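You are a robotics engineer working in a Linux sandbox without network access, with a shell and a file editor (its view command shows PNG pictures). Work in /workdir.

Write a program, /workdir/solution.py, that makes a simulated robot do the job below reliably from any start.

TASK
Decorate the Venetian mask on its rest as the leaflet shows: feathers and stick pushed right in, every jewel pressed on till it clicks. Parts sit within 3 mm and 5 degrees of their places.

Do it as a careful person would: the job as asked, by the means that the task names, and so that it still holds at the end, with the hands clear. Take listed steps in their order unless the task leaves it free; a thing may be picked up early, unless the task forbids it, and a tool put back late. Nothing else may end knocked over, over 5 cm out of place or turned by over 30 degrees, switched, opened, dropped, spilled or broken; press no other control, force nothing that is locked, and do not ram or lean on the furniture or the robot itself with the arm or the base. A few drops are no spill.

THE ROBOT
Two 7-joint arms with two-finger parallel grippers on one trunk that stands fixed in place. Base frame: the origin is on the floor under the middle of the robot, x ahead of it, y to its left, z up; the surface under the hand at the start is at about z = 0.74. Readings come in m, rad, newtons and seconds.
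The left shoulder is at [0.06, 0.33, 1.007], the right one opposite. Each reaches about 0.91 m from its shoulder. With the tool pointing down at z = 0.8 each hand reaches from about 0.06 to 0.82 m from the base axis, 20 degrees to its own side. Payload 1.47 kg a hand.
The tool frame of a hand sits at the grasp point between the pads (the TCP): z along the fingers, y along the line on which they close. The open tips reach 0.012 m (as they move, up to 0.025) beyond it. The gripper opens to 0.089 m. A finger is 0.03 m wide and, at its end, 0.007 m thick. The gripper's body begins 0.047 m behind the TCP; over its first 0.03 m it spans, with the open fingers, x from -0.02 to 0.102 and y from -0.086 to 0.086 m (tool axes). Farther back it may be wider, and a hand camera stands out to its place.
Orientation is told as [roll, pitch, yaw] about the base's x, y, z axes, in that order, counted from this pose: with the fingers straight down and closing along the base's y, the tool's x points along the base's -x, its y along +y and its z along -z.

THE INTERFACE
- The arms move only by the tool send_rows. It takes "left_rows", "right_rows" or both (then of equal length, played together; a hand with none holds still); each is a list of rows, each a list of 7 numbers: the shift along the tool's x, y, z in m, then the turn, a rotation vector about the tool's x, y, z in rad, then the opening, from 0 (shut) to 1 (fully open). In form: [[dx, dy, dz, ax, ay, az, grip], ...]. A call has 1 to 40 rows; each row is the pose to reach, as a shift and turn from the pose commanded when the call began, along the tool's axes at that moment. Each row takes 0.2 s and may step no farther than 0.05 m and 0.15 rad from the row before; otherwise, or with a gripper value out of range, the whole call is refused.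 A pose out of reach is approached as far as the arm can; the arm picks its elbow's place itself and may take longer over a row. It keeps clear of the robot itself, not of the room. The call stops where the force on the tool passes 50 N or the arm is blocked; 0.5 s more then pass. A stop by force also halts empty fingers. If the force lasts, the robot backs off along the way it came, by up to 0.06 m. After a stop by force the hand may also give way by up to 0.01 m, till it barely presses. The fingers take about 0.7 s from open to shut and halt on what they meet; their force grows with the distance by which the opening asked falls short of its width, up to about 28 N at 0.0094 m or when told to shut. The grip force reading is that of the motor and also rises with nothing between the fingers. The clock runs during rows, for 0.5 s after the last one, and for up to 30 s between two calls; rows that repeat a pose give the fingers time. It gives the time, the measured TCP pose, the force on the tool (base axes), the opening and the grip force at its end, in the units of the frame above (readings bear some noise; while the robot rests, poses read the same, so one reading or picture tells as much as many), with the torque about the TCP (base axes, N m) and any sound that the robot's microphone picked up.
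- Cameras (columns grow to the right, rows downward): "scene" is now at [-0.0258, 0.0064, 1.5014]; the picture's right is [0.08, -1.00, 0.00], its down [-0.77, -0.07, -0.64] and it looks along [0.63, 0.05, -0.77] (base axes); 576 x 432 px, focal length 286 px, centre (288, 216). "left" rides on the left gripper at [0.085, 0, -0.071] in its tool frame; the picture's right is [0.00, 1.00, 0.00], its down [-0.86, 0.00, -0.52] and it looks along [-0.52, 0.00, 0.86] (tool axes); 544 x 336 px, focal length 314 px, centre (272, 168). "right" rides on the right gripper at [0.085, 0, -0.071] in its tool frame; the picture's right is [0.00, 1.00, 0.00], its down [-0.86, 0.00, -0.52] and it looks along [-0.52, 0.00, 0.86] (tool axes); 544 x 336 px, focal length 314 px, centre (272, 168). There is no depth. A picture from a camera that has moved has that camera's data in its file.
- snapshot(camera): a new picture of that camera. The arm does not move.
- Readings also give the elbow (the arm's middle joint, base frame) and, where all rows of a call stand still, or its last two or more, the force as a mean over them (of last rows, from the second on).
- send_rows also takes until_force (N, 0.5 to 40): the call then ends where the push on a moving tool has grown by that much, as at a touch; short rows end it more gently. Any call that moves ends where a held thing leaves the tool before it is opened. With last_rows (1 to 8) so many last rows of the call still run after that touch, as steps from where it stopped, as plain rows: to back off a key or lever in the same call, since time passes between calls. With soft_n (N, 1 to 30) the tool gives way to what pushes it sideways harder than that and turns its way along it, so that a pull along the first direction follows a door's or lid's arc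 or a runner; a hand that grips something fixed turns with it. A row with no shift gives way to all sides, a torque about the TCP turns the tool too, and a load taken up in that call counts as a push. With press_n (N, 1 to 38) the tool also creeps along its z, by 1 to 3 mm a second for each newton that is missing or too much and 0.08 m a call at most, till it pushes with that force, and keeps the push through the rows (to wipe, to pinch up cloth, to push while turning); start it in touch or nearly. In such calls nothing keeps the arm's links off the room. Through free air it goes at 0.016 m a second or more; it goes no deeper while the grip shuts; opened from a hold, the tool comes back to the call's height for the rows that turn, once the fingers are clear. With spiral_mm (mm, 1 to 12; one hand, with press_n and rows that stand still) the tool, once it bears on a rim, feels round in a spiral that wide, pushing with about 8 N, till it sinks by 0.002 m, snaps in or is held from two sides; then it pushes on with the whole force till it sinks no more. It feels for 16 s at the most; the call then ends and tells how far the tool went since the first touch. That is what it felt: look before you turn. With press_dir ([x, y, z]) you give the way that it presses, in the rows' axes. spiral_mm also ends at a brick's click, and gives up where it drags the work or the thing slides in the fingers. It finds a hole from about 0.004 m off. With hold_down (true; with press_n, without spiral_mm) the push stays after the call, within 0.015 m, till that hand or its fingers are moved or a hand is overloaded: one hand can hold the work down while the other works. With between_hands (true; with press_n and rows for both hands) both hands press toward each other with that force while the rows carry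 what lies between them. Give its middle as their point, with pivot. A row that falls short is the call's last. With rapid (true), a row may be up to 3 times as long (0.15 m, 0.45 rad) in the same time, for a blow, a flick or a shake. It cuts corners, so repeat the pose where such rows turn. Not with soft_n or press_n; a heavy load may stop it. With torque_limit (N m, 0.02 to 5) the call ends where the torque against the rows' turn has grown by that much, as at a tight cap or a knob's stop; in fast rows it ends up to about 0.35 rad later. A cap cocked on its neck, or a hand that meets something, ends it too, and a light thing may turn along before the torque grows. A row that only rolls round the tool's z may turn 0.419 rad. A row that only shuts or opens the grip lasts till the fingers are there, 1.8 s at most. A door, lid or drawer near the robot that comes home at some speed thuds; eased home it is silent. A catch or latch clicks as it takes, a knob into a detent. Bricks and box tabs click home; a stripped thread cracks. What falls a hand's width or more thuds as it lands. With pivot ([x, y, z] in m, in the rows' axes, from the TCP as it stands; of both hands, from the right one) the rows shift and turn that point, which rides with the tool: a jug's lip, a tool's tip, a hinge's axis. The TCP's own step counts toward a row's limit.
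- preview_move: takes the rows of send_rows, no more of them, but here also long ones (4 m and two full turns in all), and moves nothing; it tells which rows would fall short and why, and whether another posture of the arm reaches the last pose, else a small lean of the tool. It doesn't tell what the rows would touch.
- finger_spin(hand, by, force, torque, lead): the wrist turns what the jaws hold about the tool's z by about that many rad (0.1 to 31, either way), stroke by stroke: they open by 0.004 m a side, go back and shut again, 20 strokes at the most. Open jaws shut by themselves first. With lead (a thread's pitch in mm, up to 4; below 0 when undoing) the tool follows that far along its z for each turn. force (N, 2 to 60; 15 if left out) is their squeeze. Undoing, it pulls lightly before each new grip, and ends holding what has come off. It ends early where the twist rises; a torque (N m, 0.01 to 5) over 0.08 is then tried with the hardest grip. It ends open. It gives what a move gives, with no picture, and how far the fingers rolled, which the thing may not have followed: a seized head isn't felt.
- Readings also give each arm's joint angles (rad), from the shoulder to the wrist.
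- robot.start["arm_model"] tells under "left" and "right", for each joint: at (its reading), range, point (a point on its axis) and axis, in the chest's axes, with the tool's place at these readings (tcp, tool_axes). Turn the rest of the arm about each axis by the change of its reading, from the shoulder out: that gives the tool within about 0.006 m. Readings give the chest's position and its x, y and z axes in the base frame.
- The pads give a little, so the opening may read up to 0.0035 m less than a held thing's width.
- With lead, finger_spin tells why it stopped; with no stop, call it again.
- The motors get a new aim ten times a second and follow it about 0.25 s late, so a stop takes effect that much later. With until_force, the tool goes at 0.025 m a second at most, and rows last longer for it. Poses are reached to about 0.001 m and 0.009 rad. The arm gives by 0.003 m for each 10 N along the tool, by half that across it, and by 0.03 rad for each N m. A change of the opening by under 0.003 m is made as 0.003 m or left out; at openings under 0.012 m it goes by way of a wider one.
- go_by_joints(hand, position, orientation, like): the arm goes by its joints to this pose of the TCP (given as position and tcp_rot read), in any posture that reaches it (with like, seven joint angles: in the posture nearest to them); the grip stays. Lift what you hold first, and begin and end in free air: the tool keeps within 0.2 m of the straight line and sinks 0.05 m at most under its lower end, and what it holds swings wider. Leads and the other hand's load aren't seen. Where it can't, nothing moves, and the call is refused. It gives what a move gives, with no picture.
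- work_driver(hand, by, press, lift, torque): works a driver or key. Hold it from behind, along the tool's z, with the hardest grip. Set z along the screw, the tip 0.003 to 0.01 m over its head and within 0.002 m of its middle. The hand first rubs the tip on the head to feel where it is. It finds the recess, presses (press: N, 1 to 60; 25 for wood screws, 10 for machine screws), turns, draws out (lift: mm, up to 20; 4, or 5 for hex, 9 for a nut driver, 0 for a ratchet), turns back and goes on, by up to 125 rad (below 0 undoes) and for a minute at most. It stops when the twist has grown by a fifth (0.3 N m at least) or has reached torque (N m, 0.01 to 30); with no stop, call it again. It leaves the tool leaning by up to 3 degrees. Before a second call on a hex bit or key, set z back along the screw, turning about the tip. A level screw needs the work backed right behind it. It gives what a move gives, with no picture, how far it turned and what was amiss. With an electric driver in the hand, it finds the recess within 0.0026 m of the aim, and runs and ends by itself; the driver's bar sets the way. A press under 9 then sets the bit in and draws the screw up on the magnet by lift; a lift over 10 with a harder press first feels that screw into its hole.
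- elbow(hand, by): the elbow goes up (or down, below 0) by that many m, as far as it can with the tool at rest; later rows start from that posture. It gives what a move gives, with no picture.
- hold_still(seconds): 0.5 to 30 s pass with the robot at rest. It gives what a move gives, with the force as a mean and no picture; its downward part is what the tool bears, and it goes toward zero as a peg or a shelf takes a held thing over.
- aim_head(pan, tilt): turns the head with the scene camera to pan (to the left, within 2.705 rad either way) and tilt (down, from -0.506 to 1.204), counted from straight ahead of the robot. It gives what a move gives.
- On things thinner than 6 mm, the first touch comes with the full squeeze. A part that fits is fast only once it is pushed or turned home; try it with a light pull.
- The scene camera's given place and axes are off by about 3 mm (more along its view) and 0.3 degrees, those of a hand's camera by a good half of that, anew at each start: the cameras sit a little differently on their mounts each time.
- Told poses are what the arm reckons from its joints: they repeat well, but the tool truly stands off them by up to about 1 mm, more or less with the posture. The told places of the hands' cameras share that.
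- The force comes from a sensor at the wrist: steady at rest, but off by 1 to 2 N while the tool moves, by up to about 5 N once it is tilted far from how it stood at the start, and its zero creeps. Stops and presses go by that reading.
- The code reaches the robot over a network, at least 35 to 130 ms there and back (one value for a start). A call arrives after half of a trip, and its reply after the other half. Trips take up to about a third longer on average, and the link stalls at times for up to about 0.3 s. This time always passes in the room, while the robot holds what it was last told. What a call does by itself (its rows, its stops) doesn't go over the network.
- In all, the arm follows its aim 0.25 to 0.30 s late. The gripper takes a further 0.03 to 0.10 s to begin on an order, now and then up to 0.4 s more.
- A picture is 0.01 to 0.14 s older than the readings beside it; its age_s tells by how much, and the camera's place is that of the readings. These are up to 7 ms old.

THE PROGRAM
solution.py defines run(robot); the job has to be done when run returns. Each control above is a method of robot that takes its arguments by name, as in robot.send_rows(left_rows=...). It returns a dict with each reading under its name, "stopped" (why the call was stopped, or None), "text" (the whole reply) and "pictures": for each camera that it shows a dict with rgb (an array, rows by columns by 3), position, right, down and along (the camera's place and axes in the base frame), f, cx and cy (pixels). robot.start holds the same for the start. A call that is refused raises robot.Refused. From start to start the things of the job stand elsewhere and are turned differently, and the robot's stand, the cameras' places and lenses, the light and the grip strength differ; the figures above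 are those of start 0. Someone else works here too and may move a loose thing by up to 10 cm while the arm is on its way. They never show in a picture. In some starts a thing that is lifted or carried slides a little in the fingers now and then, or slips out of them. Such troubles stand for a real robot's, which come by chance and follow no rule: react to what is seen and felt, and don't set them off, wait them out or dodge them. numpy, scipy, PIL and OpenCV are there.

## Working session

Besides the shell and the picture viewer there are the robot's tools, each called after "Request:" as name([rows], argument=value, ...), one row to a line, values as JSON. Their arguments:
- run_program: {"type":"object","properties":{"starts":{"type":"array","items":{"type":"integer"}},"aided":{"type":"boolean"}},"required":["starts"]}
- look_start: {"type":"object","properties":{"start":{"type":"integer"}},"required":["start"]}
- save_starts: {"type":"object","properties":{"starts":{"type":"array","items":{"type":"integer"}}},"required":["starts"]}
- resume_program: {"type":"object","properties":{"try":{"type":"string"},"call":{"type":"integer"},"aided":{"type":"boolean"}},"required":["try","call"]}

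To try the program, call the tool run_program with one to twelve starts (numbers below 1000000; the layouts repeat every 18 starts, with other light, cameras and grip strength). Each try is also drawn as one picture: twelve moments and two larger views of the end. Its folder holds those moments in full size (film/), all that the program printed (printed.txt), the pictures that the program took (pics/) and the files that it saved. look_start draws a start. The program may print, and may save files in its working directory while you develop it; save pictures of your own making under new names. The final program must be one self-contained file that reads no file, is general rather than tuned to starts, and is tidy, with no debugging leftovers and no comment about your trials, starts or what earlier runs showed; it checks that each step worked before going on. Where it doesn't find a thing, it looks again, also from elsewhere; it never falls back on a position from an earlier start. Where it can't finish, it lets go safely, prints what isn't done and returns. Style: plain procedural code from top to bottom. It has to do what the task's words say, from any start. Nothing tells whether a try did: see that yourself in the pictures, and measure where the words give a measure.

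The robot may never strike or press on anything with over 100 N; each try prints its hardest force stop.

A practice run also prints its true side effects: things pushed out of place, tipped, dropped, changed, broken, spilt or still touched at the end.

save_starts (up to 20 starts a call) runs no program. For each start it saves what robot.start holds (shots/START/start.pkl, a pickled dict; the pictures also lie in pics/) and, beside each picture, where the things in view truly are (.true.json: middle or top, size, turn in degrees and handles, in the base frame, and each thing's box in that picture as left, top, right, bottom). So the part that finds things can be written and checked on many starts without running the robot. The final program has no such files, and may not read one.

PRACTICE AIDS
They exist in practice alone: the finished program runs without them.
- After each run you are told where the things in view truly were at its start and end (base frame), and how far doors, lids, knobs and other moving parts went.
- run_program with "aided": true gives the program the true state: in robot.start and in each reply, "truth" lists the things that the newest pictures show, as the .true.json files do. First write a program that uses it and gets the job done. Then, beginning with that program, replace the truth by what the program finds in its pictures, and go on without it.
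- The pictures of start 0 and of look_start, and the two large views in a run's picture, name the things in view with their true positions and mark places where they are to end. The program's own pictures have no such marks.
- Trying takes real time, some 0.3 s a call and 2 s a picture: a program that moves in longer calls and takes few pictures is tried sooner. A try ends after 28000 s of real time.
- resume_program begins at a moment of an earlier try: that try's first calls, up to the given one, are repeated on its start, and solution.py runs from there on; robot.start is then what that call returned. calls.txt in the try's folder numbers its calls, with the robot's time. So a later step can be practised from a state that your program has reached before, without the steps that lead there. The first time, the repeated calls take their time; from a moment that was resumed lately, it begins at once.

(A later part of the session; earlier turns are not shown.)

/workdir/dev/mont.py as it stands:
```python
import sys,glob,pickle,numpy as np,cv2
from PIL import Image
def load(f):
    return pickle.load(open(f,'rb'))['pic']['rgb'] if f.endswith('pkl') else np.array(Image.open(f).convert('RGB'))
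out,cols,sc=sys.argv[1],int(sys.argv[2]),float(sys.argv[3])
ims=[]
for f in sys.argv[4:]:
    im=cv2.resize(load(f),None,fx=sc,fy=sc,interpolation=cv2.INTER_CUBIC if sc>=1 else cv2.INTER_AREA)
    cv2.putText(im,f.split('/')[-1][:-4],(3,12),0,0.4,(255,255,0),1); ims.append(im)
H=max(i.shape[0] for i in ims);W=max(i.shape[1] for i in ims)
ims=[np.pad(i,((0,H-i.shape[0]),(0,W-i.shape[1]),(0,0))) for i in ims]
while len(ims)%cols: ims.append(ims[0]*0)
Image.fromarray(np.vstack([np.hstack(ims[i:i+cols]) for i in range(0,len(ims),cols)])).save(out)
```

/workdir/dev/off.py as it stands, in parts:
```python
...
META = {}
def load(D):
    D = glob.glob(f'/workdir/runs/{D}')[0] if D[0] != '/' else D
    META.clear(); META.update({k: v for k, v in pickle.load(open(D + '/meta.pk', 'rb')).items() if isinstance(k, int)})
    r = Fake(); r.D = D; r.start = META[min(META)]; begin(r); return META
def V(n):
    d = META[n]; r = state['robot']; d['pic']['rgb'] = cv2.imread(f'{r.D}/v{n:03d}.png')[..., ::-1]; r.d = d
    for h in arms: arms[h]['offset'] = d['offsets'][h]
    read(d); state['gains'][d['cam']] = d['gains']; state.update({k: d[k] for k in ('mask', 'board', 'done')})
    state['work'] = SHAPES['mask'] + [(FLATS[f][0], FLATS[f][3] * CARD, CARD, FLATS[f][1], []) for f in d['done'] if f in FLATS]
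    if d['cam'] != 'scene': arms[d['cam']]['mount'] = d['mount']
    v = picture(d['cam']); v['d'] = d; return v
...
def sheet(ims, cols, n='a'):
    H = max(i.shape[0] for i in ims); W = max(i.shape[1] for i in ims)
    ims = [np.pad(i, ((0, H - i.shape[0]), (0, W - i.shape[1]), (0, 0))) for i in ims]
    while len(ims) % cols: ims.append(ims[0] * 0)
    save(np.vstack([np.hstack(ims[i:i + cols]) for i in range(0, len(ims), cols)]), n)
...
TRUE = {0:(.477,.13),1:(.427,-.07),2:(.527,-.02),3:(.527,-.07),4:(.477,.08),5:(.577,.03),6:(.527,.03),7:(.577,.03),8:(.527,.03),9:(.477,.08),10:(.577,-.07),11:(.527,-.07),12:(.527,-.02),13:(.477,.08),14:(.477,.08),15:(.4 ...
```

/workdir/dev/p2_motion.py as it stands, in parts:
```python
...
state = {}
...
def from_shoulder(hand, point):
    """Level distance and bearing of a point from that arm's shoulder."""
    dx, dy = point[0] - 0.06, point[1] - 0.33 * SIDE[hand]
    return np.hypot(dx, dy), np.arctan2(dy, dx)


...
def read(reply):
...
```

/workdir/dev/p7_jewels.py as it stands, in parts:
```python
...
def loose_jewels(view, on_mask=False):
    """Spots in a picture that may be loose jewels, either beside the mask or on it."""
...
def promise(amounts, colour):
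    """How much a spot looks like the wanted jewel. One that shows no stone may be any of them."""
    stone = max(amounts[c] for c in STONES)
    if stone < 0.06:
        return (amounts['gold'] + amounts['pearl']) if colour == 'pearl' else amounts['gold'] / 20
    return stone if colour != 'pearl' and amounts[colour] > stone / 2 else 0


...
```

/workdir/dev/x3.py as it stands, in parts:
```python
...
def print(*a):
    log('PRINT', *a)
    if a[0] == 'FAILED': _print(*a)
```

```bash
cd /workdir/runs; awk '/STEP left cheek/{f=1} f' 024_start55/log.txt | head -40 | cut -c1-260; echo ......; awk '/STEP upper middle/{f=1} f' 024_start66/log.txt | head -30 | cut -c1-220; echo .....;  awk '/STEP upper middle/{f=1} f' 024_start85/log.txt | head -14 | cut -c1-260
```

```text
[559] STEP left cheek t 1002.6 cpu 21
[564] PRINT left cheek: the left arm fell short
[566]     JOINTS left (1.2 -1.7 -0.8 2.2 -1.2 2.3 -0.9) (0.5 -0.9 -1.0 2.3 -0.7 1.5 -1.4) None dt 1.7
[571] PRINT left cheek: the left arm fell short
[573]     JOINTS left (1.1 -1.7 -0.8 2.2 -1.2 2.3 -1.0) (0.5 -0.9 -1.0 2.3 -0.7 1.5 -1.4) None dt 1.7
[578] PRINT left cheek: the left arm fell short
[580]     JOINTS left (1.2 -1.7 -0.8 2.2 -1.2 2.3 -1.0) (0.5 -0.9 -1.0 2.3 -0.7 1.5 -1.4) None dt 1.7
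[585] PRINT left cheek: the left arm fell short
[587]     JOINTS left (1.2 -1.7 -0.8 2.2 -1.2 2.3 -1.0) (0.5 -0.9 -1.0 2.3 -0.7 1.5 -1.4) None dt 1.7
[592] PRINT left cheek: the left arm fell short
[594]     JOINTS left (1.1 -1.7 -0.8 2.2 -1.2 2.3 -1.0) (0.5 -0.9 -1.0 2.3 -0.7 1.5 -1.4) None dt 1.7
[599] PRINT left cheek: the left arm fell short
[601]     JOINTS left (1.2 -1.7 -0.8 2.2 -1.2 2.3 -0.9) (0.5 -0.9 -1.0 2.3 -0.7 1.5 -1.4) None dt 1.7
[606] PRINT left cheek: the left arm fell short
[608]     JOINTS left (1.2 -1.7 -0.8 2.2 -1.2 2.3 -0.9) (0.5 -0.9 -1.0 2.3 -0.7 1.5 -1.4) None dt 1.7
[613] PRINT left cheek: the left arm fell short
[615]     JOINTS left (1.2 -1.7 -0.8 2.2 -1.2 2.3 -1.0) (0.5 -0.9 -1.0 2.3 -0.7 1.5 -1.4) None dt 1.7
[620] PRINT left cheek: the left arm fell short
[622]     JOINTS left (1.2 -1.7 -0.8 2.2 -1.2 2.3 -0.9) (0.5 -0.9 -1.0 2.3 -0.7 1.5 -1.4) None dt 1.6
[627] PRINT left cheek: the left arm fell short
[629]     JOINTS left (1.1 -1.7 -0.8 2.2 -1.2 2.3 -1.0) (0.5 -0.9 -1.0 2.3 -0.7 1.5 -1.4) None dt 1.7
[634] PRINT left cheek: the left arm fell short
[636]     JOINTS left (1.2 -1.7 -0.8 2.2 -1.2 2.3 -0.9) (0.5 -0.9 -1.0 2.3 -0.7 1.5 -1.4) None dt 1.7
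[641] PRINT left cheek: the left arm fell short
[641] PRINT FAILED left cheek
[641] STEP purple feather t 1152.1 cpu 24
[642] BEFORE PUSH
[642]       truth purple feather (101.2 79.2 -15.0) -55.0 3
[642]       truth orange feather (125.2 0.2 -15.0) -90.0 3
[642]       truth teal feather (100.2 -79.8 -15.0) -126.0 3
[642]       truth gold stick (-106.8 -134.8 -16.0) 123.0 3
[642]       truth mask work board (-19.8 -0.8 -20.0) -90.0 0
[642]       truth card mask (-0.8 0.2 -4.0) -90.0 0
[644]     JOINTS left (1.2 -1.7 -0.8 2.2 -1.2 2.3 -0.9) (0.5 -0.9 -1.0 2.3 -0.7 1.5 -1.4) None dt 1.7
[646]   fit purple feather 1 0.92 (42.1 39.0 -10.7 0.0 2.2 34.5)
[646]   fit work 1 0.80 (-0.6 1.8 -0.0 0.0 -0.0 -0.5)
[646]   CHECK purple feather (1.8 1.1 0.0 -0.0 0.2 1.3)
[646]       truth purple feather (101.2 79.2 -15.0) -55.0 3
[646]       truth card mask (-0.8 0.2 -4.0) -90.0 0
[649]     mv l 2.5 (120.9 92.7 6.6) F (-0.4 -0.2 0.6) w 41.3 
......
[252] STEP upper middle t 492.0 cpu 6
[256]   jewel pearl 2 0.80 (-163.8 -169.5 -23.5) moved (-0.2 -0.2 -0.8) tilt 180 az 0 err (13.3 -3.0 -4.5) white T0
[256]   jewel red 2 0.71 (-163.0 -169.7 -23.7) moved (0.3 -0.3 -0.3) tilt 133 az -49 err (14.1 -3.2 -4.7) white T0
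[261]   jewel pearl 3 0.78 (-163.4 -169.3 -23.3) moved (0.4 0.3 0.2) tilt 179 az -1 err (13.7 -2.8 -4.3) white T0
[263]     mv l 2.5 (-161.7 -184.3 10.3) F (-0.3 -0.3 -0.1) w 21.1 T
[263] PRINT upper middle: the fingers came down on something
[266]     JOINTS left (-2.2 1.4 2.2 2.2 -1.0 1.9 -1.1) (0.5 -0.9 -1.0 2.3 -0.7 1.5 -1.4) None dt 4.6
[288]   jewel green 2 0.72 (-217.5 90.5 -30.1) moved (-0.0 -0.0 -0.9) tilt 0 az 0 err (-0.2 0.0 0.9) green T0
[293]   jewel teal 2 0.74 (-113.1 285.6 -19.0) moved (0.0 -0.0 -0.1) tilt 0 az 0 err (7.4 102.0 1.0) blue  T0
[297]   jewel teal 2 0.73 (-167.5 282.7 -19.3) moved (-0.0 0.1 -0.1) tilt 0 az 0 err (-1.0 0.2 0.7) teal  T0
[302]   jewel pearl 2 0.00 (-42.1 -296.3 -21.1) moved (0.4 0.6 0.3) tilt 0 az 0 err (134.9 -131.9 -2.0) white T0
[302]   jewel pearl 2 0.00 (-44.8 -290.5 -31.9) moved (0.5 0.4 0.7) tilt 0 az 0 err (132.3 -126.1 -12.8) white T0
[308]   jewel red 2 0.14 (104.3 -504.2 -29.6) moved (1.3 0.1 0.9) tilt 125 az -88 err (270.2 -787.0 -9.6) teal  T0
[308]   jewel teal 2 0.58 (110.2 -494.0 -13.8) moved (0.2 0.3 2.6) tilt 129 az -28 err (276.1 -776.7 6.2) teal  T0
[321]   jewel pearl 2 0.00 (-1.6 226.3 -20.0) moved (-0.0 0.7 0.1) tilt 97 az 17 err (118.8 42.6 -0.0) blue  T0
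[321]   jewel red 2 0.00 (-1.4 226.5 -20.8) moved (-0.2 1.0 -0.1) tilt 106 az 8 err (119.0 42.8 -0.8) blue  T0
[321]   jewel pearl 2 0.00 (-4.0 220.0 -31.0) moved (0.0 0.3 -0.1) tilt 109 az 20 err (116.4 36.4 -11.0) blue  T0
[321]   jewel red 2 0.00 (-3.9 220.2 -32.9) moved (-0.2 0.6 -1.2) tilt 105 az 19 err (116.5 36.6 -12.9) blue  T0
[321] PRINT upper middle: its jewel was not found
[331]   jewel teal 2 0.70 (-167.3 282.6 -19.2) moved (-0.0 0.1 -0.2) tilt 0 az 0 err (-6.8 102.1 0.8) blue  T0
[335]   jewel teal 2 0.73 (-113.1 285.5 -19.3) moved (-0.0 0.1 -0.1) tilt 0 az 0 err (-0.7 -0.0 0.7) teal  T0
[340]   jewel pearl 2 0.00 (-44.5 -294.7 -20.8) moved (-0.0 -0.2 -0.0) tilt 106 az 10 err (132.5 -130.3 -1.8) white T0
[340]   jewel red 2 0.00 (-43.7 -295.6 -19.3) moved (0.3 -0.7 1.0) tilt 106 az 8 err (133.4 -131.3 -0.3) white T0
[340]   jewel pearl 2 0.00 (-46.4 -288.2 -31.8) moved (0.5 0.4 0.8) tilt 0 az 0 err (130.7 -123.8 -12.7) white T0
[357]   jewel pearl 2 0.00 (-1.9 226.0 -20.0) moved (0.2 0.4 0.2) tilt 98 az 19 err (112.6 74.4 -0.0) blue  T0
[357]   jewel red 2 0.00 (-2.0 226.4 -20.8) moved (-0.4 0.9 -0.2) tilt 105 az 9 err (112.4 74.8 -0.8) blue  T0
[357]   jewel pearl 2 0.00 (-3.9 221.0 -31.1) moved (0.1 0.6 -0.3) tilt 111 az -17 err (110.6 69.4 -11.0) blue  T0
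[357]   jewel red 2 0.00 (-4.8 219.8 -32.3) moved (-0.2 0.3 -0.7) tilt 108 az 8 err (109.6 68.2 -12.3) blue  T0
[368]   jewel red 2 0.77 (-136.9 22.8 -19.6) moved (-0.0 0.1 -0.0) tilt 0 az 0 err (-0.6 0.3 -0.5) red j T0
[372]   jewel pearl 2 0.00 (-137.5 -357.3 -22.7) moved (-0.2 0.2 -2.9) tilt 107 az 8 err (79.5 -447.8 8.4) green T0
.....
[316] STEP upper middle t 585.8 cpu 9
[321]   jewel pearl 2 0.00 (104.0 -472.2 -28.9) moved (0.1 0.7 1.5) tilt 118 az 98 err (217.5 -534.2 -10.2) red j T0
[321]   jewel red 2 0.00 (105.8 -473.5 -28.2) moved (0.9 0.1 0.9) tilt 118 az 35 err (219.3 -535.5 -9.5) red j T0
[321]   jewel pearl 2 0.41 (107.7 -485.3 -7.0) moved (0.7 -1.3 5.1) tilt 82 az 175 err (221.3 -547.3 11.8) red j T0
[321]   jewel red 2 0.49 (111.1 -484.6 -10.2) moved (1.7 -2.2 3.8) tilt 128 az 34 err (224.7 -546.6 8.5) red j T0
[324] PRINT upper middle: the right arm fell short
[326]     JOINTS right (1.2 -1.8 -0.7 2.2 -1.2 2.4 -0.9) (0.5 -0.9 -1.0 2.3 -0.7 1.5 -1.4) None dt 1.8
[332]   jewel pearl 2 0.95 (-208.7 194.2 -30.8) moved (0.1 -0.1 -0.1) tilt 121 az -168 err (-0.3 -0.4 -0.0) blue  T128
[332]   jewel red 2 0.80 (-209.4 194.3 -33.0) moved (-0.4 -1.3 -1.1) tilt 104 az -173 err (-1.0 -0.3 -2.3) blue  T128
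[337]   jewel pearl 3 0.92 (-208.7 194.1 -30.7) moved (0.0 -0.1 0.1) tilt 121 az -168 err (-0.3 -0.5 0.0) blue  T128
[339]     mv r 2.5 (-211.4 194.0 -11.8) F (0.5 0.0 0.5) w 20.8 T
[341]   take right (-212.0 193.6 -10.6 0.1 -0.1 12.3) off (0.4 0.3 2.9) w 14.0 14.0 27.6
[346]     mv r 2.5 (-150.2 16.7 0.1) F (0.6 0.1 0.4) w 14.0 T
[353]   jewel blue 2 0.91 (-151.3 20.3 -20.7) moved (-0.0 -0.1 0.1) tilt 131 az -89 err (-1.1 -0.3 -1.0) blue  T128
```

```bash
cd /workdir/runs; sed -n '556,572p' 024_start55/calls.txt | cut -c1-250; ls 024_start55 | head -20 | tr '\n' ' '; cat ../dev/off.py; cat ../dev/pv.sh; cat ../dev/ed.py
```

```text
556 993.4 s send_rows
557 996.1 s send_rows
558 1001.5 s send_rows
559 1002.6 s send_rows
560 1007.4 s send_rows
561 1007.4 s snapshot
562 1009.3 s send_rows
563 1009.4 s snapshot
564 1010.8 s send_rows
565 1014.0 s send_rows
566 1015.7 s go_by_joints
567 1019.4 s send_rows
568 1019.4 s snapshot
569 1021.4 s send_rows
570 1021.5 s snapshot
571 1023.8 s send_rows
572 1027.0 s send_rows
calls.txt film film.png log.txt meta.pk pics printed.txt solution.py v004.png v006.png v008.png v010.png v012.png v014.png v017.png v024.png v026.png v028.png v030.png v032.png # offline harness: loads the solution's parts and replays saved pictures: load(run dir); V(call number)
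import glob, pickle, time, os, sys
from PIL import Image
for _f in sorted(glob.glob('/workdir/dev/p[0-9]_*.py')): exec(compile(open(_f).read(), _f, 'exec'))
np.set_printoptions(precision=2, suppress=True, linewidth=170)
class Fake:
    def snapshot(s, camera): return {'pictures': {camera: s.d['pic']}}
META = {}
def load(D):
    D = glob.glob(f'/workdir/runs/{D}')[0] if D[0] != '/' else D
    META.clear(); META.update({k: v for k, v in pickle.load(open(D + '/meta.pk', 'rb')).items() if isinstance(k, int)})
    r = Fake(); r.D = D; r.start = META[min(META)]; begin(r); return META
def V(n):
    d = META[n]; r = state['robot']; d['pic']['rgb'] = cv2.imread(f'{r.D}/v{n:03d}.png')[..., ::-1]; r.d = d
    for h in arms: arms[h]['offset'] = d['offsets'][h]
    read(d); state['gains'][d['cam']] = d['gains']; state.update({k: d[k] for k in ('mask', 'board', 'done')})
    state['work'] = SHAPES['mask'] + [(FLATS[f][0], FLATS[f][3] * CARD, CARD, FLATS[f][1], []) for f in d['done'] if f in FLATS]
    if d['cam'] != 'scene': arms[d['cam']]['mount'] = d['mount']
    v = picture(d['cam']); v['d'] = d; return v
def save(a, n='a'):
    Image.fromarray(np.clip(a, 0, 255).astype(np.uint8)).save(f'/workdir/pics/{n}.png')
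for _f in glob.glob('/workdir/pics/a.png'): os.remove(_f)
def sheet(ims, cols, n='a'):
    H = max(i.shape[0] for i in ims); W = max(i.shape[1] for i in ims)
    ims = [np.pad(i, ((0, H - i.shape[0]), (0, W - i.shape[1]), (0, 0))) for i in ims]
    while len(ims) % cols: ims.append(ims[0] * 0)
    save(np.vstack([np.hstack(ims[i:i + cols]) for i in range(0, len(ims), cols)]), n)
def draw(v, shape, T, sc=1, im=None):
    if im is None: im = cv2.resize(np.clip(v['rgb'] * (.6 + .4 * v['clear'][..., None]) + 40 * (1 - v['clear'][..., None]), 0, 255).astype(np.uint8), None, fx=sc, fy=sc, interpolation=cv2.INTER_CUBIC)
    r = match_edges(v, shape, T, 2); e = misfit(v, T, r)
    for p, ee, s in zip(project(v, apply(T, r[:, :3])), e, r[:, 7]):
        cv2.circle(im, tuple(np.int32(np.round((p + .5) * sc - .5))), 1 if sc > 1 else 0, (0, 255, 0) if abs(ee) < 1.2 and s > .3 else (255, 0, 0), -1)
    return im
def jdraw(vs, c, T, gain=1.3):
    o = []
    for v in vs:
        p = jewel_patch(v, T[:3, 3]); im = cv2.resize(np.clip(sample(v['rgb'], p['pixels']) * gain, 0, 255).astype(np.uint8), None, fx=2.5, fy=2.5, interpolation=cv2.INTER_CUBIC)
        for sh in draw_jewel(p, c, T):
            cv2.drawContours(im, cv2.findContours(np.uint8(cv2.resize(np.float32(sh), None, fx=2.5, fy=2.5) > .5), cv2.RETR_LIST, 1)[0], -1, (255, 0, 255), 1)
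        o.append(im)
    return np.hstack(o)
def six(T): u = untwist(T); return np.r_[u[:3] * 1e3, u[3:] / DEG]
TRUE = {0:(.477,.13),1:(.427,-.07),2:(.527,-.02),3:(.527,-.07),4:(.477,.08),5:(.577,.03),6:(.527,.03),7:(.577,.03),8:(.527,.03),9:(.477,.08),10:(.577,-.07),11:(.527,-.07),12:(.527,-.02),13:(.477,.08),14:(.477,.08),15:(.477,-.02),16:(.427,-.07),17:(.527,.03)}
#!/bin/sh
# pv.sh rundir cols scale call...  -> pics/m1.png
rm -f /workdir/pics/m1.png; cd /workdir/runs/$1 || exit; c=$2; s=$3; shift 3
python3 /workdir/dev/mont.py /workdir/pics/m1.png $c $s $(printf 'v%03d.png ' "$@")
import glob
def ed(*pairs):
    for a,b in zip(pairs[::2],pairs[1::2]):
        fs=[f for f in sorted(glob.glob('/workdir/dev/p[0-9]_*.py'))+['/workdir/dev/dbg.py'] if a in open(f).read()]
        if len(fs)!=1 or open(fs[0]).read().count(a)!=1: print('!!! NO UNIQUE MATCH',fs,a[:70]); continue
        s=open(fs[0]).read(); open(fs[0],'w').write(s.replace(a,b))
def fn(src):
    """replaces whole top-level functions by name; unknown ones go in front of the next known one"""
    import re
    pend=''
    for part in re.split(r'\n\n\n(?=def )',src.strip('\n')):
        name=re.match(r'def (\w+)',part).group(1)
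        for f in sorted(glob.glob('/workdir/dev/p[0-9]_*.py')):
            s=open(f).read(); m=re.search(r'^def %s\(.*?(?=\n\n\n|\n*\Z)'%name,s,re.S|re.M)
            if m: open(f,'w').write(s[:m.start()]+pend+part+s[m.end():]); pend=''; break
        else: pend+=part+'\n\n\n'
    if pend: print('!!! NOT PLACED',pend[:60])
def rm(*names):
    import re
    for name in names:
        for f in sorted(glob.glob('/workdir/dev/p[0-9]_*.py')):
            s=open(f).read(); open(f,'w').write(re.sub(r'^def %s\(.*?(\n\n\n|\Z)'%name,'',s,flags=re.S|re.M).rstrip('\n')+'\n')
```

```bash
cd /workdir/dev; cat > c33.py <<'E'
exec(open('off.py').read())
load('024_start55')
ims=[]
for n in (561,563):
    v=V(n); d=v['d']; print(n,d['where'],d['cam'],d[d['cam']+'_position'],d[d['cam']+'_tcp_rot'],d[d['cam']+'_joint angles'], 'board',state['board'][:3,3])
    for p,a in loose_jewels(v): print('  ',p*1e3, promise(a,'teal'))
    ims.append(v['rgb'])
load('024_start66')
for n in [k for k in META if 252<=k<=263]:
    v=V(n); d=v['d']; print(n,d['where'],d['cam'],d[d['cam']+'_position'], 'board',state['board'][:3,3]); ims.append(v['rgb'])
sheet(ims,3)
E
python3 c33.py
```

```text
561 overview left [0.3036, 0.0497, 0.9084] [0.0, 0.002, 3.137] [1.721, -0.377, -0.829, 2.473, -0.34, 0.956, 1.124] board [ 0.43 -0.07  0.78]
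   [372.11 202.14 758.02] 0.009454446
   [229.88 234.22 747.02] 0.40311924
563 look_at_jewel left [0.1844, 0.1522, 0.8349] [0.001, 0.002, 3.138] [1.435, -0.867, -0.616, 3.046, -0.578, 0.944, 1.365] board [ 0.43 -0.07  0.78]
   [231.21 232.64 747.02] 0.420919
252 check_part left [0.557, -0.0187, 0.8359] board [ 0.53 -0.02  0.78]
254 look_at_jewel left [0.3087, -0.1136, 0.8354] board [ 0.53 -0.02  0.78]
256 look_at_jewel left [0.3199, -0.269, 0.8351] board [ 0.53 -0.02  0.78]
258 overview left [0.4183, 0.0708, 0.9197] board [ 0.53 -0.02  0.78]
261 take_jewel left [0.3662, -0.2032, 0.8018] board [ 0.53 -0.02  0.78]
```

View /workdir/pics/a.png

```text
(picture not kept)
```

```bash
cd /workdir/dev; ls ../shots | tr '\n' ' '; cat > c34.py <<'E'
exec(open('off.py').read())
import json
s=pickle.load(open('/workdir/shots/1/start.pkl','rb'))
for j in s['arm_model']['left']['joints'] if 'joints' in s['arm_model']['left'] else s['arm_model']['left']: print(j)
for n in range(18):
    f=glob.glob(f'/workdir/shots/{n}/pics/*scene*.true.json')
    if not f: continue
    L=json.load(open(f[0])); L=L if isinstance(L,list) else L.get('things',L)
    out=[]
    for t in L:
        if 'jewel' in t['name'] or 'stud' in t['name']:
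            c=t.get('centre') or t.get('middle') or t.get('top')
            l,r=from_shoulder('left',c)[0],from_shoulder('right',c)[0]
            if min(l,r)<.32: out.append(f"{t['name'][:4]}({c[0]:.2f},{c[1]:.2f}) L{l:.2f} R{r:.2f}")
    print(n,TRUE[n],*out)
E
python3 c34.py 2>&1 | cut -c1-330
```

```text
0 1 10 11 12 13 14 15 16 17 2 3 4 5 6 7 8 9 at
range
point
axis
slides
tcp
tool_axes
0 (0.477, 0.13)
1 (0.427, -0.07)
2 (0.527, -0.02)
3 (0.527, -0.07)
4 (0.477, 0.08) blue(0.35,0.22) L0.31 R0.62 blue(0.35,0.29) L0.30 R0.68 teal(0.35,0.40) L0.30 R0.78
5 (0.577, 0.03)
6 (0.527, 0.03)
7 (0.577, 0.03)
8 (0.527, 0.03)
9 (0.477, 0.08) blue(0.33,0.25) L0.29 R0.64 blue(0.38,0.30) L0.32 R0.70 teal(0.38,0.37) L0.32 R0.77
10 (0.577, -0.07)
11 (0.527, -0.07)
12 (0.527, -0.02)
13 (0.477, 0.08) blue(0.36,0.23) L0.32 R0.64 blue(0.32,0.28) L0.26 R0.66 teal(0.38,0.34) L0.32 R0.74
14 (0.477, 0.08) gree(0.32,0.19) L0.29 R0.58 blue(0.36,0.23) L0.32 R0.64 blue(0.38,0.31) L0.32 R0.72 teal(0.37,0.38) L0.31 R0.78
15 (0.477, -0.02)
16 (0.427, -0.07)
17 (0.527, 0.03)
```

```bash
cd /workdir/dev; cat > c34.py <<'E'
exec(open('off.py').read())
s=pickle.load(open('/workdir/shots/1/start.pkl','rb'))
m=s['arm_model']['left']
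for k in ('at','range','point','tcp'): print(k,np.round(np.array(m[k]),3).tolist())
seen=set()
for D in sorted(glob.glob('/workdir/runs/02[234]_start*')):
    n=int(D.split('start')[1])%18
    if n in seen: continue
    load(D); P={}
    for k,d in sorted(META.items()):
        for t in d['truth']:
            if ('jewel' in t['name'] or 'stud' in t['name']) and 'centre' in t: P.setdefault(t['name'],t['centre'])
    if len(P)<5: continue
    seen.add(n); out=[]
    for nm,c in P.items():
        l,r=from_shoulder('left',c)[0],from_shoulder('right',c)[0]
        if min(l,r)<.29: out.append(f"{nm[:4]}({c[0]:.2f},{c[1]:.2f})L{l:.2f}R{r:.2f}")
    print(n,len(P),TRUE[n],*out)
E
python3 c34.py 2>&1 | cut -c1-330
```

```text
at [1.064, -0.376, -0.385, 2.094, -0.142, 1.4, -2.414]
range [[-3.054, 3.054], [-2.025, 2.059], [-3.054, 3.054], [-0.052, 3.159], [-3.054, 3.054], [-1.658, 3.107], [-3.054, 3.054]]
point [[0.06, 0.33, 0.0], [0.06, 0.33, 0.0], [0.008, 0.424, 0.272], [0.047, 0.394, 0.29], [0.316, 0.169, 0.308], [0.316, 0.169, 0.308], [0.373, 0.118, 0.211]]
tcp [0.373, 0.118, 0.061]
1 5 (0.427, -0.07)
4 5 (0.477, 0.08)
5 5 (0.577, 0.03)
7 5 (0.577, 0.03)
10 5 (0.577, -0.07)
12 5 (0.527, -0.02)
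13 5 (0.477, 0.08)
14 5 (0.477, 0.08) whit(0.26,0.21)L0.23R0.58
0 5 (0.477, 0.13) whit(0.30,0.41)L0.25R0.78
2 5 (0.527, -0.02)
3 5 (0.527, -0.07)
6 5 (0.527, 0.03)
8 5 (0.527, 0.03)
11 5 (0.527, -0.07)
16 5 (0.427, -0.07) whit(0.27,-0.17)L0.55R0.27
9 5 (0.477, 0.08)
15 5 (0.477, -0.02)
17 5 (0.527, 0.03)
```

```bash
cd /workdir/dev; sed -i "s/P.setdefault(t\['name'\],t\['centre'\])/P.setdefault(t['name'][:4]+str(np.round(np.array(t['centre'][:2])\/.02)),t['centre'])/; /^for k in ('at'/d" c34.py; python3 c34.py 2>&1 | cut -c1-330 | grep L0
```

```text
1 15 (0.427, -0.07) blue(0.21,0.11)L0.27R0.46 teal(0.23,0.23)L0.20R0.59
4 11 (0.477, 0.08) blue(0.32,0.23)L0.28R0.62 blue(0.32,0.28)L0.26R0.66 gree(0.28,0.20)L0.25R0.57 teal(0.28,0.32)L0.22R0.69
13 21 (0.477, 0.08) gree(0.30,0.19)L0.27R0.57 blue(0.27,0.28)L0.22R0.64 blue(0.32,0.28)L0.26R0.66 teal(0.29,0.32)L0.23R0.69 blue(0.32,0.36)L0.26R0.74 blue(0.33,0.34)L0.27R0.72 blue(0.33,0.33)L0.27R0.71
14 14 (0.477, 0.08) blue(0.32,0.23)L0.28R0.62 teal(0.26,0.30)L0.20R0.66 whit(0.26,0.21)L0.23R0.58 blue(0.32,0.30)L0.26R0.68
0 22 (0.477, 0.13) blue(0.30,0.31)L0.24R0.68 whit(0.30,0.41)L0.25R0.78 gree(0.31,0.22)L0.27R0.60 blue(0.26,0.30)L0.20R0.66 teal(0.26,0.41)L0.22R0.77
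2 23 (0.527, -0.02) teal(0.34,0.31)L0.28R0.70
6 23 (0.527, 0.03) blue(0.32,0.21)L0.29R0.60 teal(0.31,0.27)L0.25R0.65
8 24 (0.527, 0.03) teal(0.34,0.31)L0.28R0.70
16 22 (0.427, -0.07) whit(0.27,-0.17)L0.55R0.27 blue(0.21,0.13)L0.25R0.49 teal(0.25,0.26)L0.20R0.62
9 20 (0.477, 0.08) gree(0.27,0.17)L0.27R0.55 blue(0.33,0.25)L0.29R0.64 blue(0.26,0.31)L0.20R0.68 blue(0.26,0.22)L0.23R0.59 teal(0.26,0.39)L0.21R0.74 blue(0.00,0.12)L0.22R0.45
15 25 (0.477, -0.02) teal(0.33,0.26)L0.28R0.65
17 26 (0.527, 0.03) blue(0.32,0.26)L0.27R0.65 teal(0.32,0.32)L0.26R0.70
```

```bash
cd /workdir/runs; f(){ awk -v a=$2 -v b=$3 '{n=substr($1,2)+0} n>=a&&n<=b' 024_start$1/log.txt | grep -v "2 0.00" | cut -c1-170; echo ...; }; f 63 565 590; f 63 845 864; f 71 434 500; f 79 549 560; cd ../dev; cat > c35.py <<'E'
exec(open('off.py').read())
ims=[]
for r,n0 in [a.split(':') for a in sys.argv[2:]]:
    load(f'{sys.argv[1]}_start{r}'); n=max(k for k in META if k<=int(n0)); v=V(n); im=np.clip(v['rgb']*1.25,0,255).astype(np.uint8)[:336,:544].copy()
    cv2.putText(im,f"{r}:{n} {v['d']['where']}",(5,15),0,.5,(255,255,0)); ims.append(im)
sheet(ims,3)
E
python3 c35.py 024 63:574 63:863 63:858 79:559 79:659 71:470
```

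```text
[567]   jewel pearl 2 0.94 (-212.5 144.3 -30.8) moved (0.0 0.0 -0.1) tilt 180 az 0 err (0.1 0.7 0.3) blue  T180
[567]   jewel red 2 0.80 (-211.0 144.5 -31.7) moved (0.2 0.3 -0.4) tilt 130 az 5 err (1.5 0.9 -0.6) blue  T180
[572]   jewel pearl 3 0.94 (-212.5 144.3 -30.9) moved (-0.1 0.0 -0.0) tilt 179 az -180 err (0.0 0.7 0.2) blue  T180
[574]     mv l 2.5 (-212.1 144.3 -8.5) F (-0.1 -0.3 0.2) w 21.1 T
[574] PRINT left crown: the fingers came down on something
[581]   jewel pearl 2 0.94 (-212.4 144.1 -31.1) moved (0.0 0.0 -0.1) tilt 180 az 0 err (0.1 0.5 -0.0) blue  T180
[581]   jewel red 2 0.80 (-210.8 144.8 -31.5) moved (0.2 -0.3 -0.5) tilt 129 az 5 err (1.8 1.2 -0.4) blue  T180
[586]   jewel pearl 3 0.94 (-212.5 144.1 -31.1) moved (-0.1 -0.1 0.0) tilt 180 az 0 err (0.1 0.4 0.0) blue  T180
[588]     mv l 2.5 (-212.3 144.2 -8.6) F (-0.1 -0.2 0.4) w 20.8 T
[588] PRINT left crown: the fingers came down on something
...
[845] CHAOS right inner brow (-117.2 105.0 57.5)
[845] PRINT right inner brow: it slipped out of the fingers
[851]   jewel blue 2 0.61 (-142.5 147.8 -18.8) moved (0.0 -0.1 0.2) tilt 0 az 0 err (-0.9 0.2 1.4) blue  T0
[854]   jewel blue 3 0.59 (-142.4 148.0 -19.2) moved (0.1 0.2 -0.4) tilt 0 az 0 err (-0.8 0.4 1.0) blue  T0
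[856]     mv l 2.5 (-149.3 147.8 -0.5) F (0.2 -0.5 0.6) w 20.8 T
[858]   take left (-149.3 147.7 1.6 0.0 0.0 -180.0) off (0.1 -0.3 4.1) w 14.0 14.1 28.0
[862]   fit work 1 0.76 (0.6 1.2 0.0 -0.0 -0.0 -0.2)
[863]     mv l 5 (6.7 -46.4 44.6) F (0.0 -0.7 0.8) w 14.1 T
[863] PRINT right inner brow: the left hand met something
...
[434] CHAOS right inner brow (6.1 -45.8 57.4)
[434] PRINT right inner brow: it slipped out of the fingers
[440]   jewel blue 2 0.14 (-28.9 7.2 7.5) moved (-1.4 -1.1 -0.0) tilt 0 az 0 err (-0.5 1.6 -2.5) blue  T0
[456]   jewel blue 2 0.60 (-114.9 196.8 -19.5) moved (-0.0 0.0 0.1) tilt 0 az 0 err (-0.4 0.1 0.6) blue  T0
[459]   jewel blue 3 0.60 (-114.8 196.7 -19.5) moved (0.0 -0.1 -0.1) tilt 0 az 0 err (-0.4 0.0 0.5) blue  T0
[461]     mv l 2.5 (-121.5 196.7 -0.5) F (-0.3 -0.1 0.7) w 20.5 T
[463]   take left (-121.5 196.7 1.3 0.1 0.0 -179.8) off (0.3 0.1 3.8) w 14.0 14.1 21.3
[465]     mv l  (-61.2 81.5 57.5) F (-0.4 -0.6 0.7) w 0.0 stopped in row 5 (left hand): the held thing left the tool; the commanded pose is now the measured one
[465] PRINT right inner brow: it slipped out of the fingers
[471]   jewel blue 2 0.25 (-28.2 5.6 10.9) moved (-0.2 -0.2 -0.2) tilt 0 az 0 err (0.2 -0.0 0.9) blue  T0
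[475]   jewel blue 2 0.62 (-87.0 148.5 -19.1) moved (-0.0 0.0 0.1) tilt 0 az 0 err (0.4 -0.2 0.9) blue  T0
[478]   jewel blue 3 0.62 (-87.0 148.5 -19.2) moved (0.0 -0.0 -0.1) tilt 0 az 0 err (0.4 -0.2 0.8) blue  T0
[480]     mv l 2.5 (-93.7 148.2 -0.6) F (-0.3 -0.3 0.7) w 21.1 T
[482]   take left (-93.6 148.4 1.4 0.0 0.0 179.9) off (0.3 -0.0 3.9) w 14.0 14.1 22.1
[486]   fit work 1 0.79 (0.5 0.9 0.0 -0.0 0.0 -0.2)
[488]     mv l 3 (6.8 -46.2 32.8) F (-0.3 -0.3 0.9) w 14.1 T
[489]     mv l 28 (5.6 -45.6 29.7) F (-0.4 -0.3 1.1) w 14.1 T
[494]     mv l 2.5 (11.3 -41.5 42.4) F (-0.3 -0.4 1.2) w 0.0 T
[495]     mv l 39 (10.9 -41.3 41.3) F (-1.5 -0.1 2.9) w 0.0 T heard: snap
[496] STEP left inner brow t 895.4 cpu 23
[500]   jewel blue 2 0.71 (-208.9 231.6 -30.1) moved (0.0 0.1 -0.0) tilt 0 az 0 err (-0.5 -0.0 0.9) blue  T0
...
[549] CHAOS left crown (-52.0 73.5 57.9)
[549] PRINT left crown: it slipped out of the fingers
[556]   jewel green 2 0.50 (-74.9 76.7 -19.0) moved (-0.1 -0.0 -0.8) tilt 0 az 0 err (-0.0 -0.4 0.7) green T0
[559]   jewel green 3 0.03 (-74.9 76.8 -19.1) moved (0.1 0.0 -0.1) tilt 0 az 0 err (0.0 -0.4 0.6) green T0
[559] PRINT left crown: the jewel has been moved
...
```

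View /workdir/pics/a.png

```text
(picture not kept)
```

```bash
cd /workdir/dev; cd ../runs; f(){ awk -v a=$2 -v b=$3 '{n=substr($1,2)+0} n>=a&&n<=b' 024_start$1/log.txt | grep -v "search" | tail -$4 | cut -c1-150; echo ...; }; f 64 68 76 3; f 75 80 95 3; f 72 172 182 4; f 79 207 219 4; f 79 220 249 12; f 63 276 298 8; f 88 50 62 8; cd ../dev; python3 c35.py 024 64:76 64:186 75:95 75:191 72:182 72:262 79:219 79:340 88:52 88:163 63:287 63:325
```

```text
[74]   fit orange feather 1 0.71 (35.1 -255.9 -22.0 -0.0 0.0 -86.7)
[76]     mv r 2.5 (37.1 -291.4 10.5) F (0.2 0.2 0.8) w 17.6 T
[76] PRINT orange feather: the fingers came down on something
...
[93]   fit teal feather 1 0.87 (2.6 -204.9 -22.0 0.0 0.0 -91.9)
[95]     mv r 2.5 (2.2 -240.6 8.7) F (0.1 -0.7 0.0) w 17.6 T
[95] PRINT teal feather: the fingers came down on something
...
[178]   fit stick 2 0.49 (-135.9 -210.6 -7.6 -0.0 3.9 -100.0)
[178]   fit stick 1 0.50 (-136.0 -210.6 -7.6 -0.0 3.9 -99.9)
[180]     mv r 2.5 (-143.9 -261.4 6.9) F (0.0 0.0 -0.2) w 18.7 
[182] PRINT stick: the grip missed
...
[214]   fit left frill 2 0.83 (8.7 71.1 -51.3 15.1 12.6 -2.4)
[214]   fit left frill 1 0.86 (8.8 71.1 -51.3 15.1 12.6 -2.4)
[216]     mv l 2.5 (-28.8 160.8 5.5) F (-0.8 0.5 1.1) w 45.6 T
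[219] PRINT left frill: the grip missed
...
[226]   fit left frill 2 0.84 (9.5 71.5 -51.8 15.3 12.7 -2.1)
[226]   fit left frill 1 0.86 (9.4 71.5 -51.8 15.3 12.7 -2.1)
[232]     mv l 2 (-20.9 169.2 8.9) F (0.3 -0.1 0.3) w 0.0 T
[238] PRINT left frill: it had to be drawn clear first
[240]   fit left frill 1 0.57 (16.6 66.6 -13.3 0.0 0.0 -2.9)
[242]   fit left frill 1 0.43 (9.0 65.5 -14.5 -0.1 0.1 -5.1)
[242]   fit left frill 1 0.82 (10.3 68.7 -46.6 13.2 11.7 -2.7)
[242]   fit left frill 1 0.57 (1.7 66.1 -33.9 12.4 11.9 -2.4)
[244]   fit left frill 2 0.84 (10.4 68.8 -48.4 13.8 11.9 -2.5)
[244]   fit left frill 1 0.87 (10.2 68.7 -48.4 13.8 11.9 -2.6)
[246]     mv l 2.5 (-28.1 159.5 5.4) F (-0.1 0.3 0.7) w 46.0 T
[249] PRINT left frill: the grip missed
...
[292]   fit right brow 1 0.95 (-0.0 -166.8 -16.6 1.5 1.7 -16.8)
[292]   fit right brow 1 0.94 (-0.4 -167.0 -17.7 0.9 3.6 -16.7)
[292]   fit right brow 1 0.95 (0.2 -167.0 -16.2 1.5 3.4 -16.9)
[294]   fit right brow 2 0.96 (-0.0 -167.0 -17.1 1.3 3.6 -17.0)
[294]   fit right brow 1 0.97 (-0.0 -167.0 -17.1 1.3 3.6 -17.0)
[296]     mv r 2.5 (-2.5 -275.8 -0.5) F (-0.3 -0.2 0.4) w 44.0 T
[298]     mv r  (-3.5 -275.8 4.1) F (0.1 -0.4 0.2) w 29.1 stopped in row 1 (right hand): the held thing left the tool; the commanded pose is now the m
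[298] PRINT right brow: stopped in row 1 (right hand): the held thing left the tool; the commanded pose is now the measured one
...
[50] CHAOS purple feather (39.7 -206.6 58.4)
[50] PRINT purple feather: it slipped out of the fingers
[52]   fit purple feather 1 0.39 (41.1 -202.2 -13.0 0.0 0.0 -83.0)
[54]   fit purple feather 1 0.21 (35.6 -199.5 -13.0 0.0 0.0 -80.6)
[56]   fit purple feather 1 0.42 (36.0 -194.7 -13.0 0.0 0.0 -79.2)
[58]   fit purple feather 1 0.49 (40.1 -204.3 -13.1 -0.0 -0.1 -84.2)
[60]   fit purple feather 1 0.24 (-54.7 -284.4 -13.0 -0.0 0.0 -55.3)
[62]   fit purple feather 1 0.41 (-80.6 -266.7 -13.0 0.0 -0.0 -47.4)
...
```

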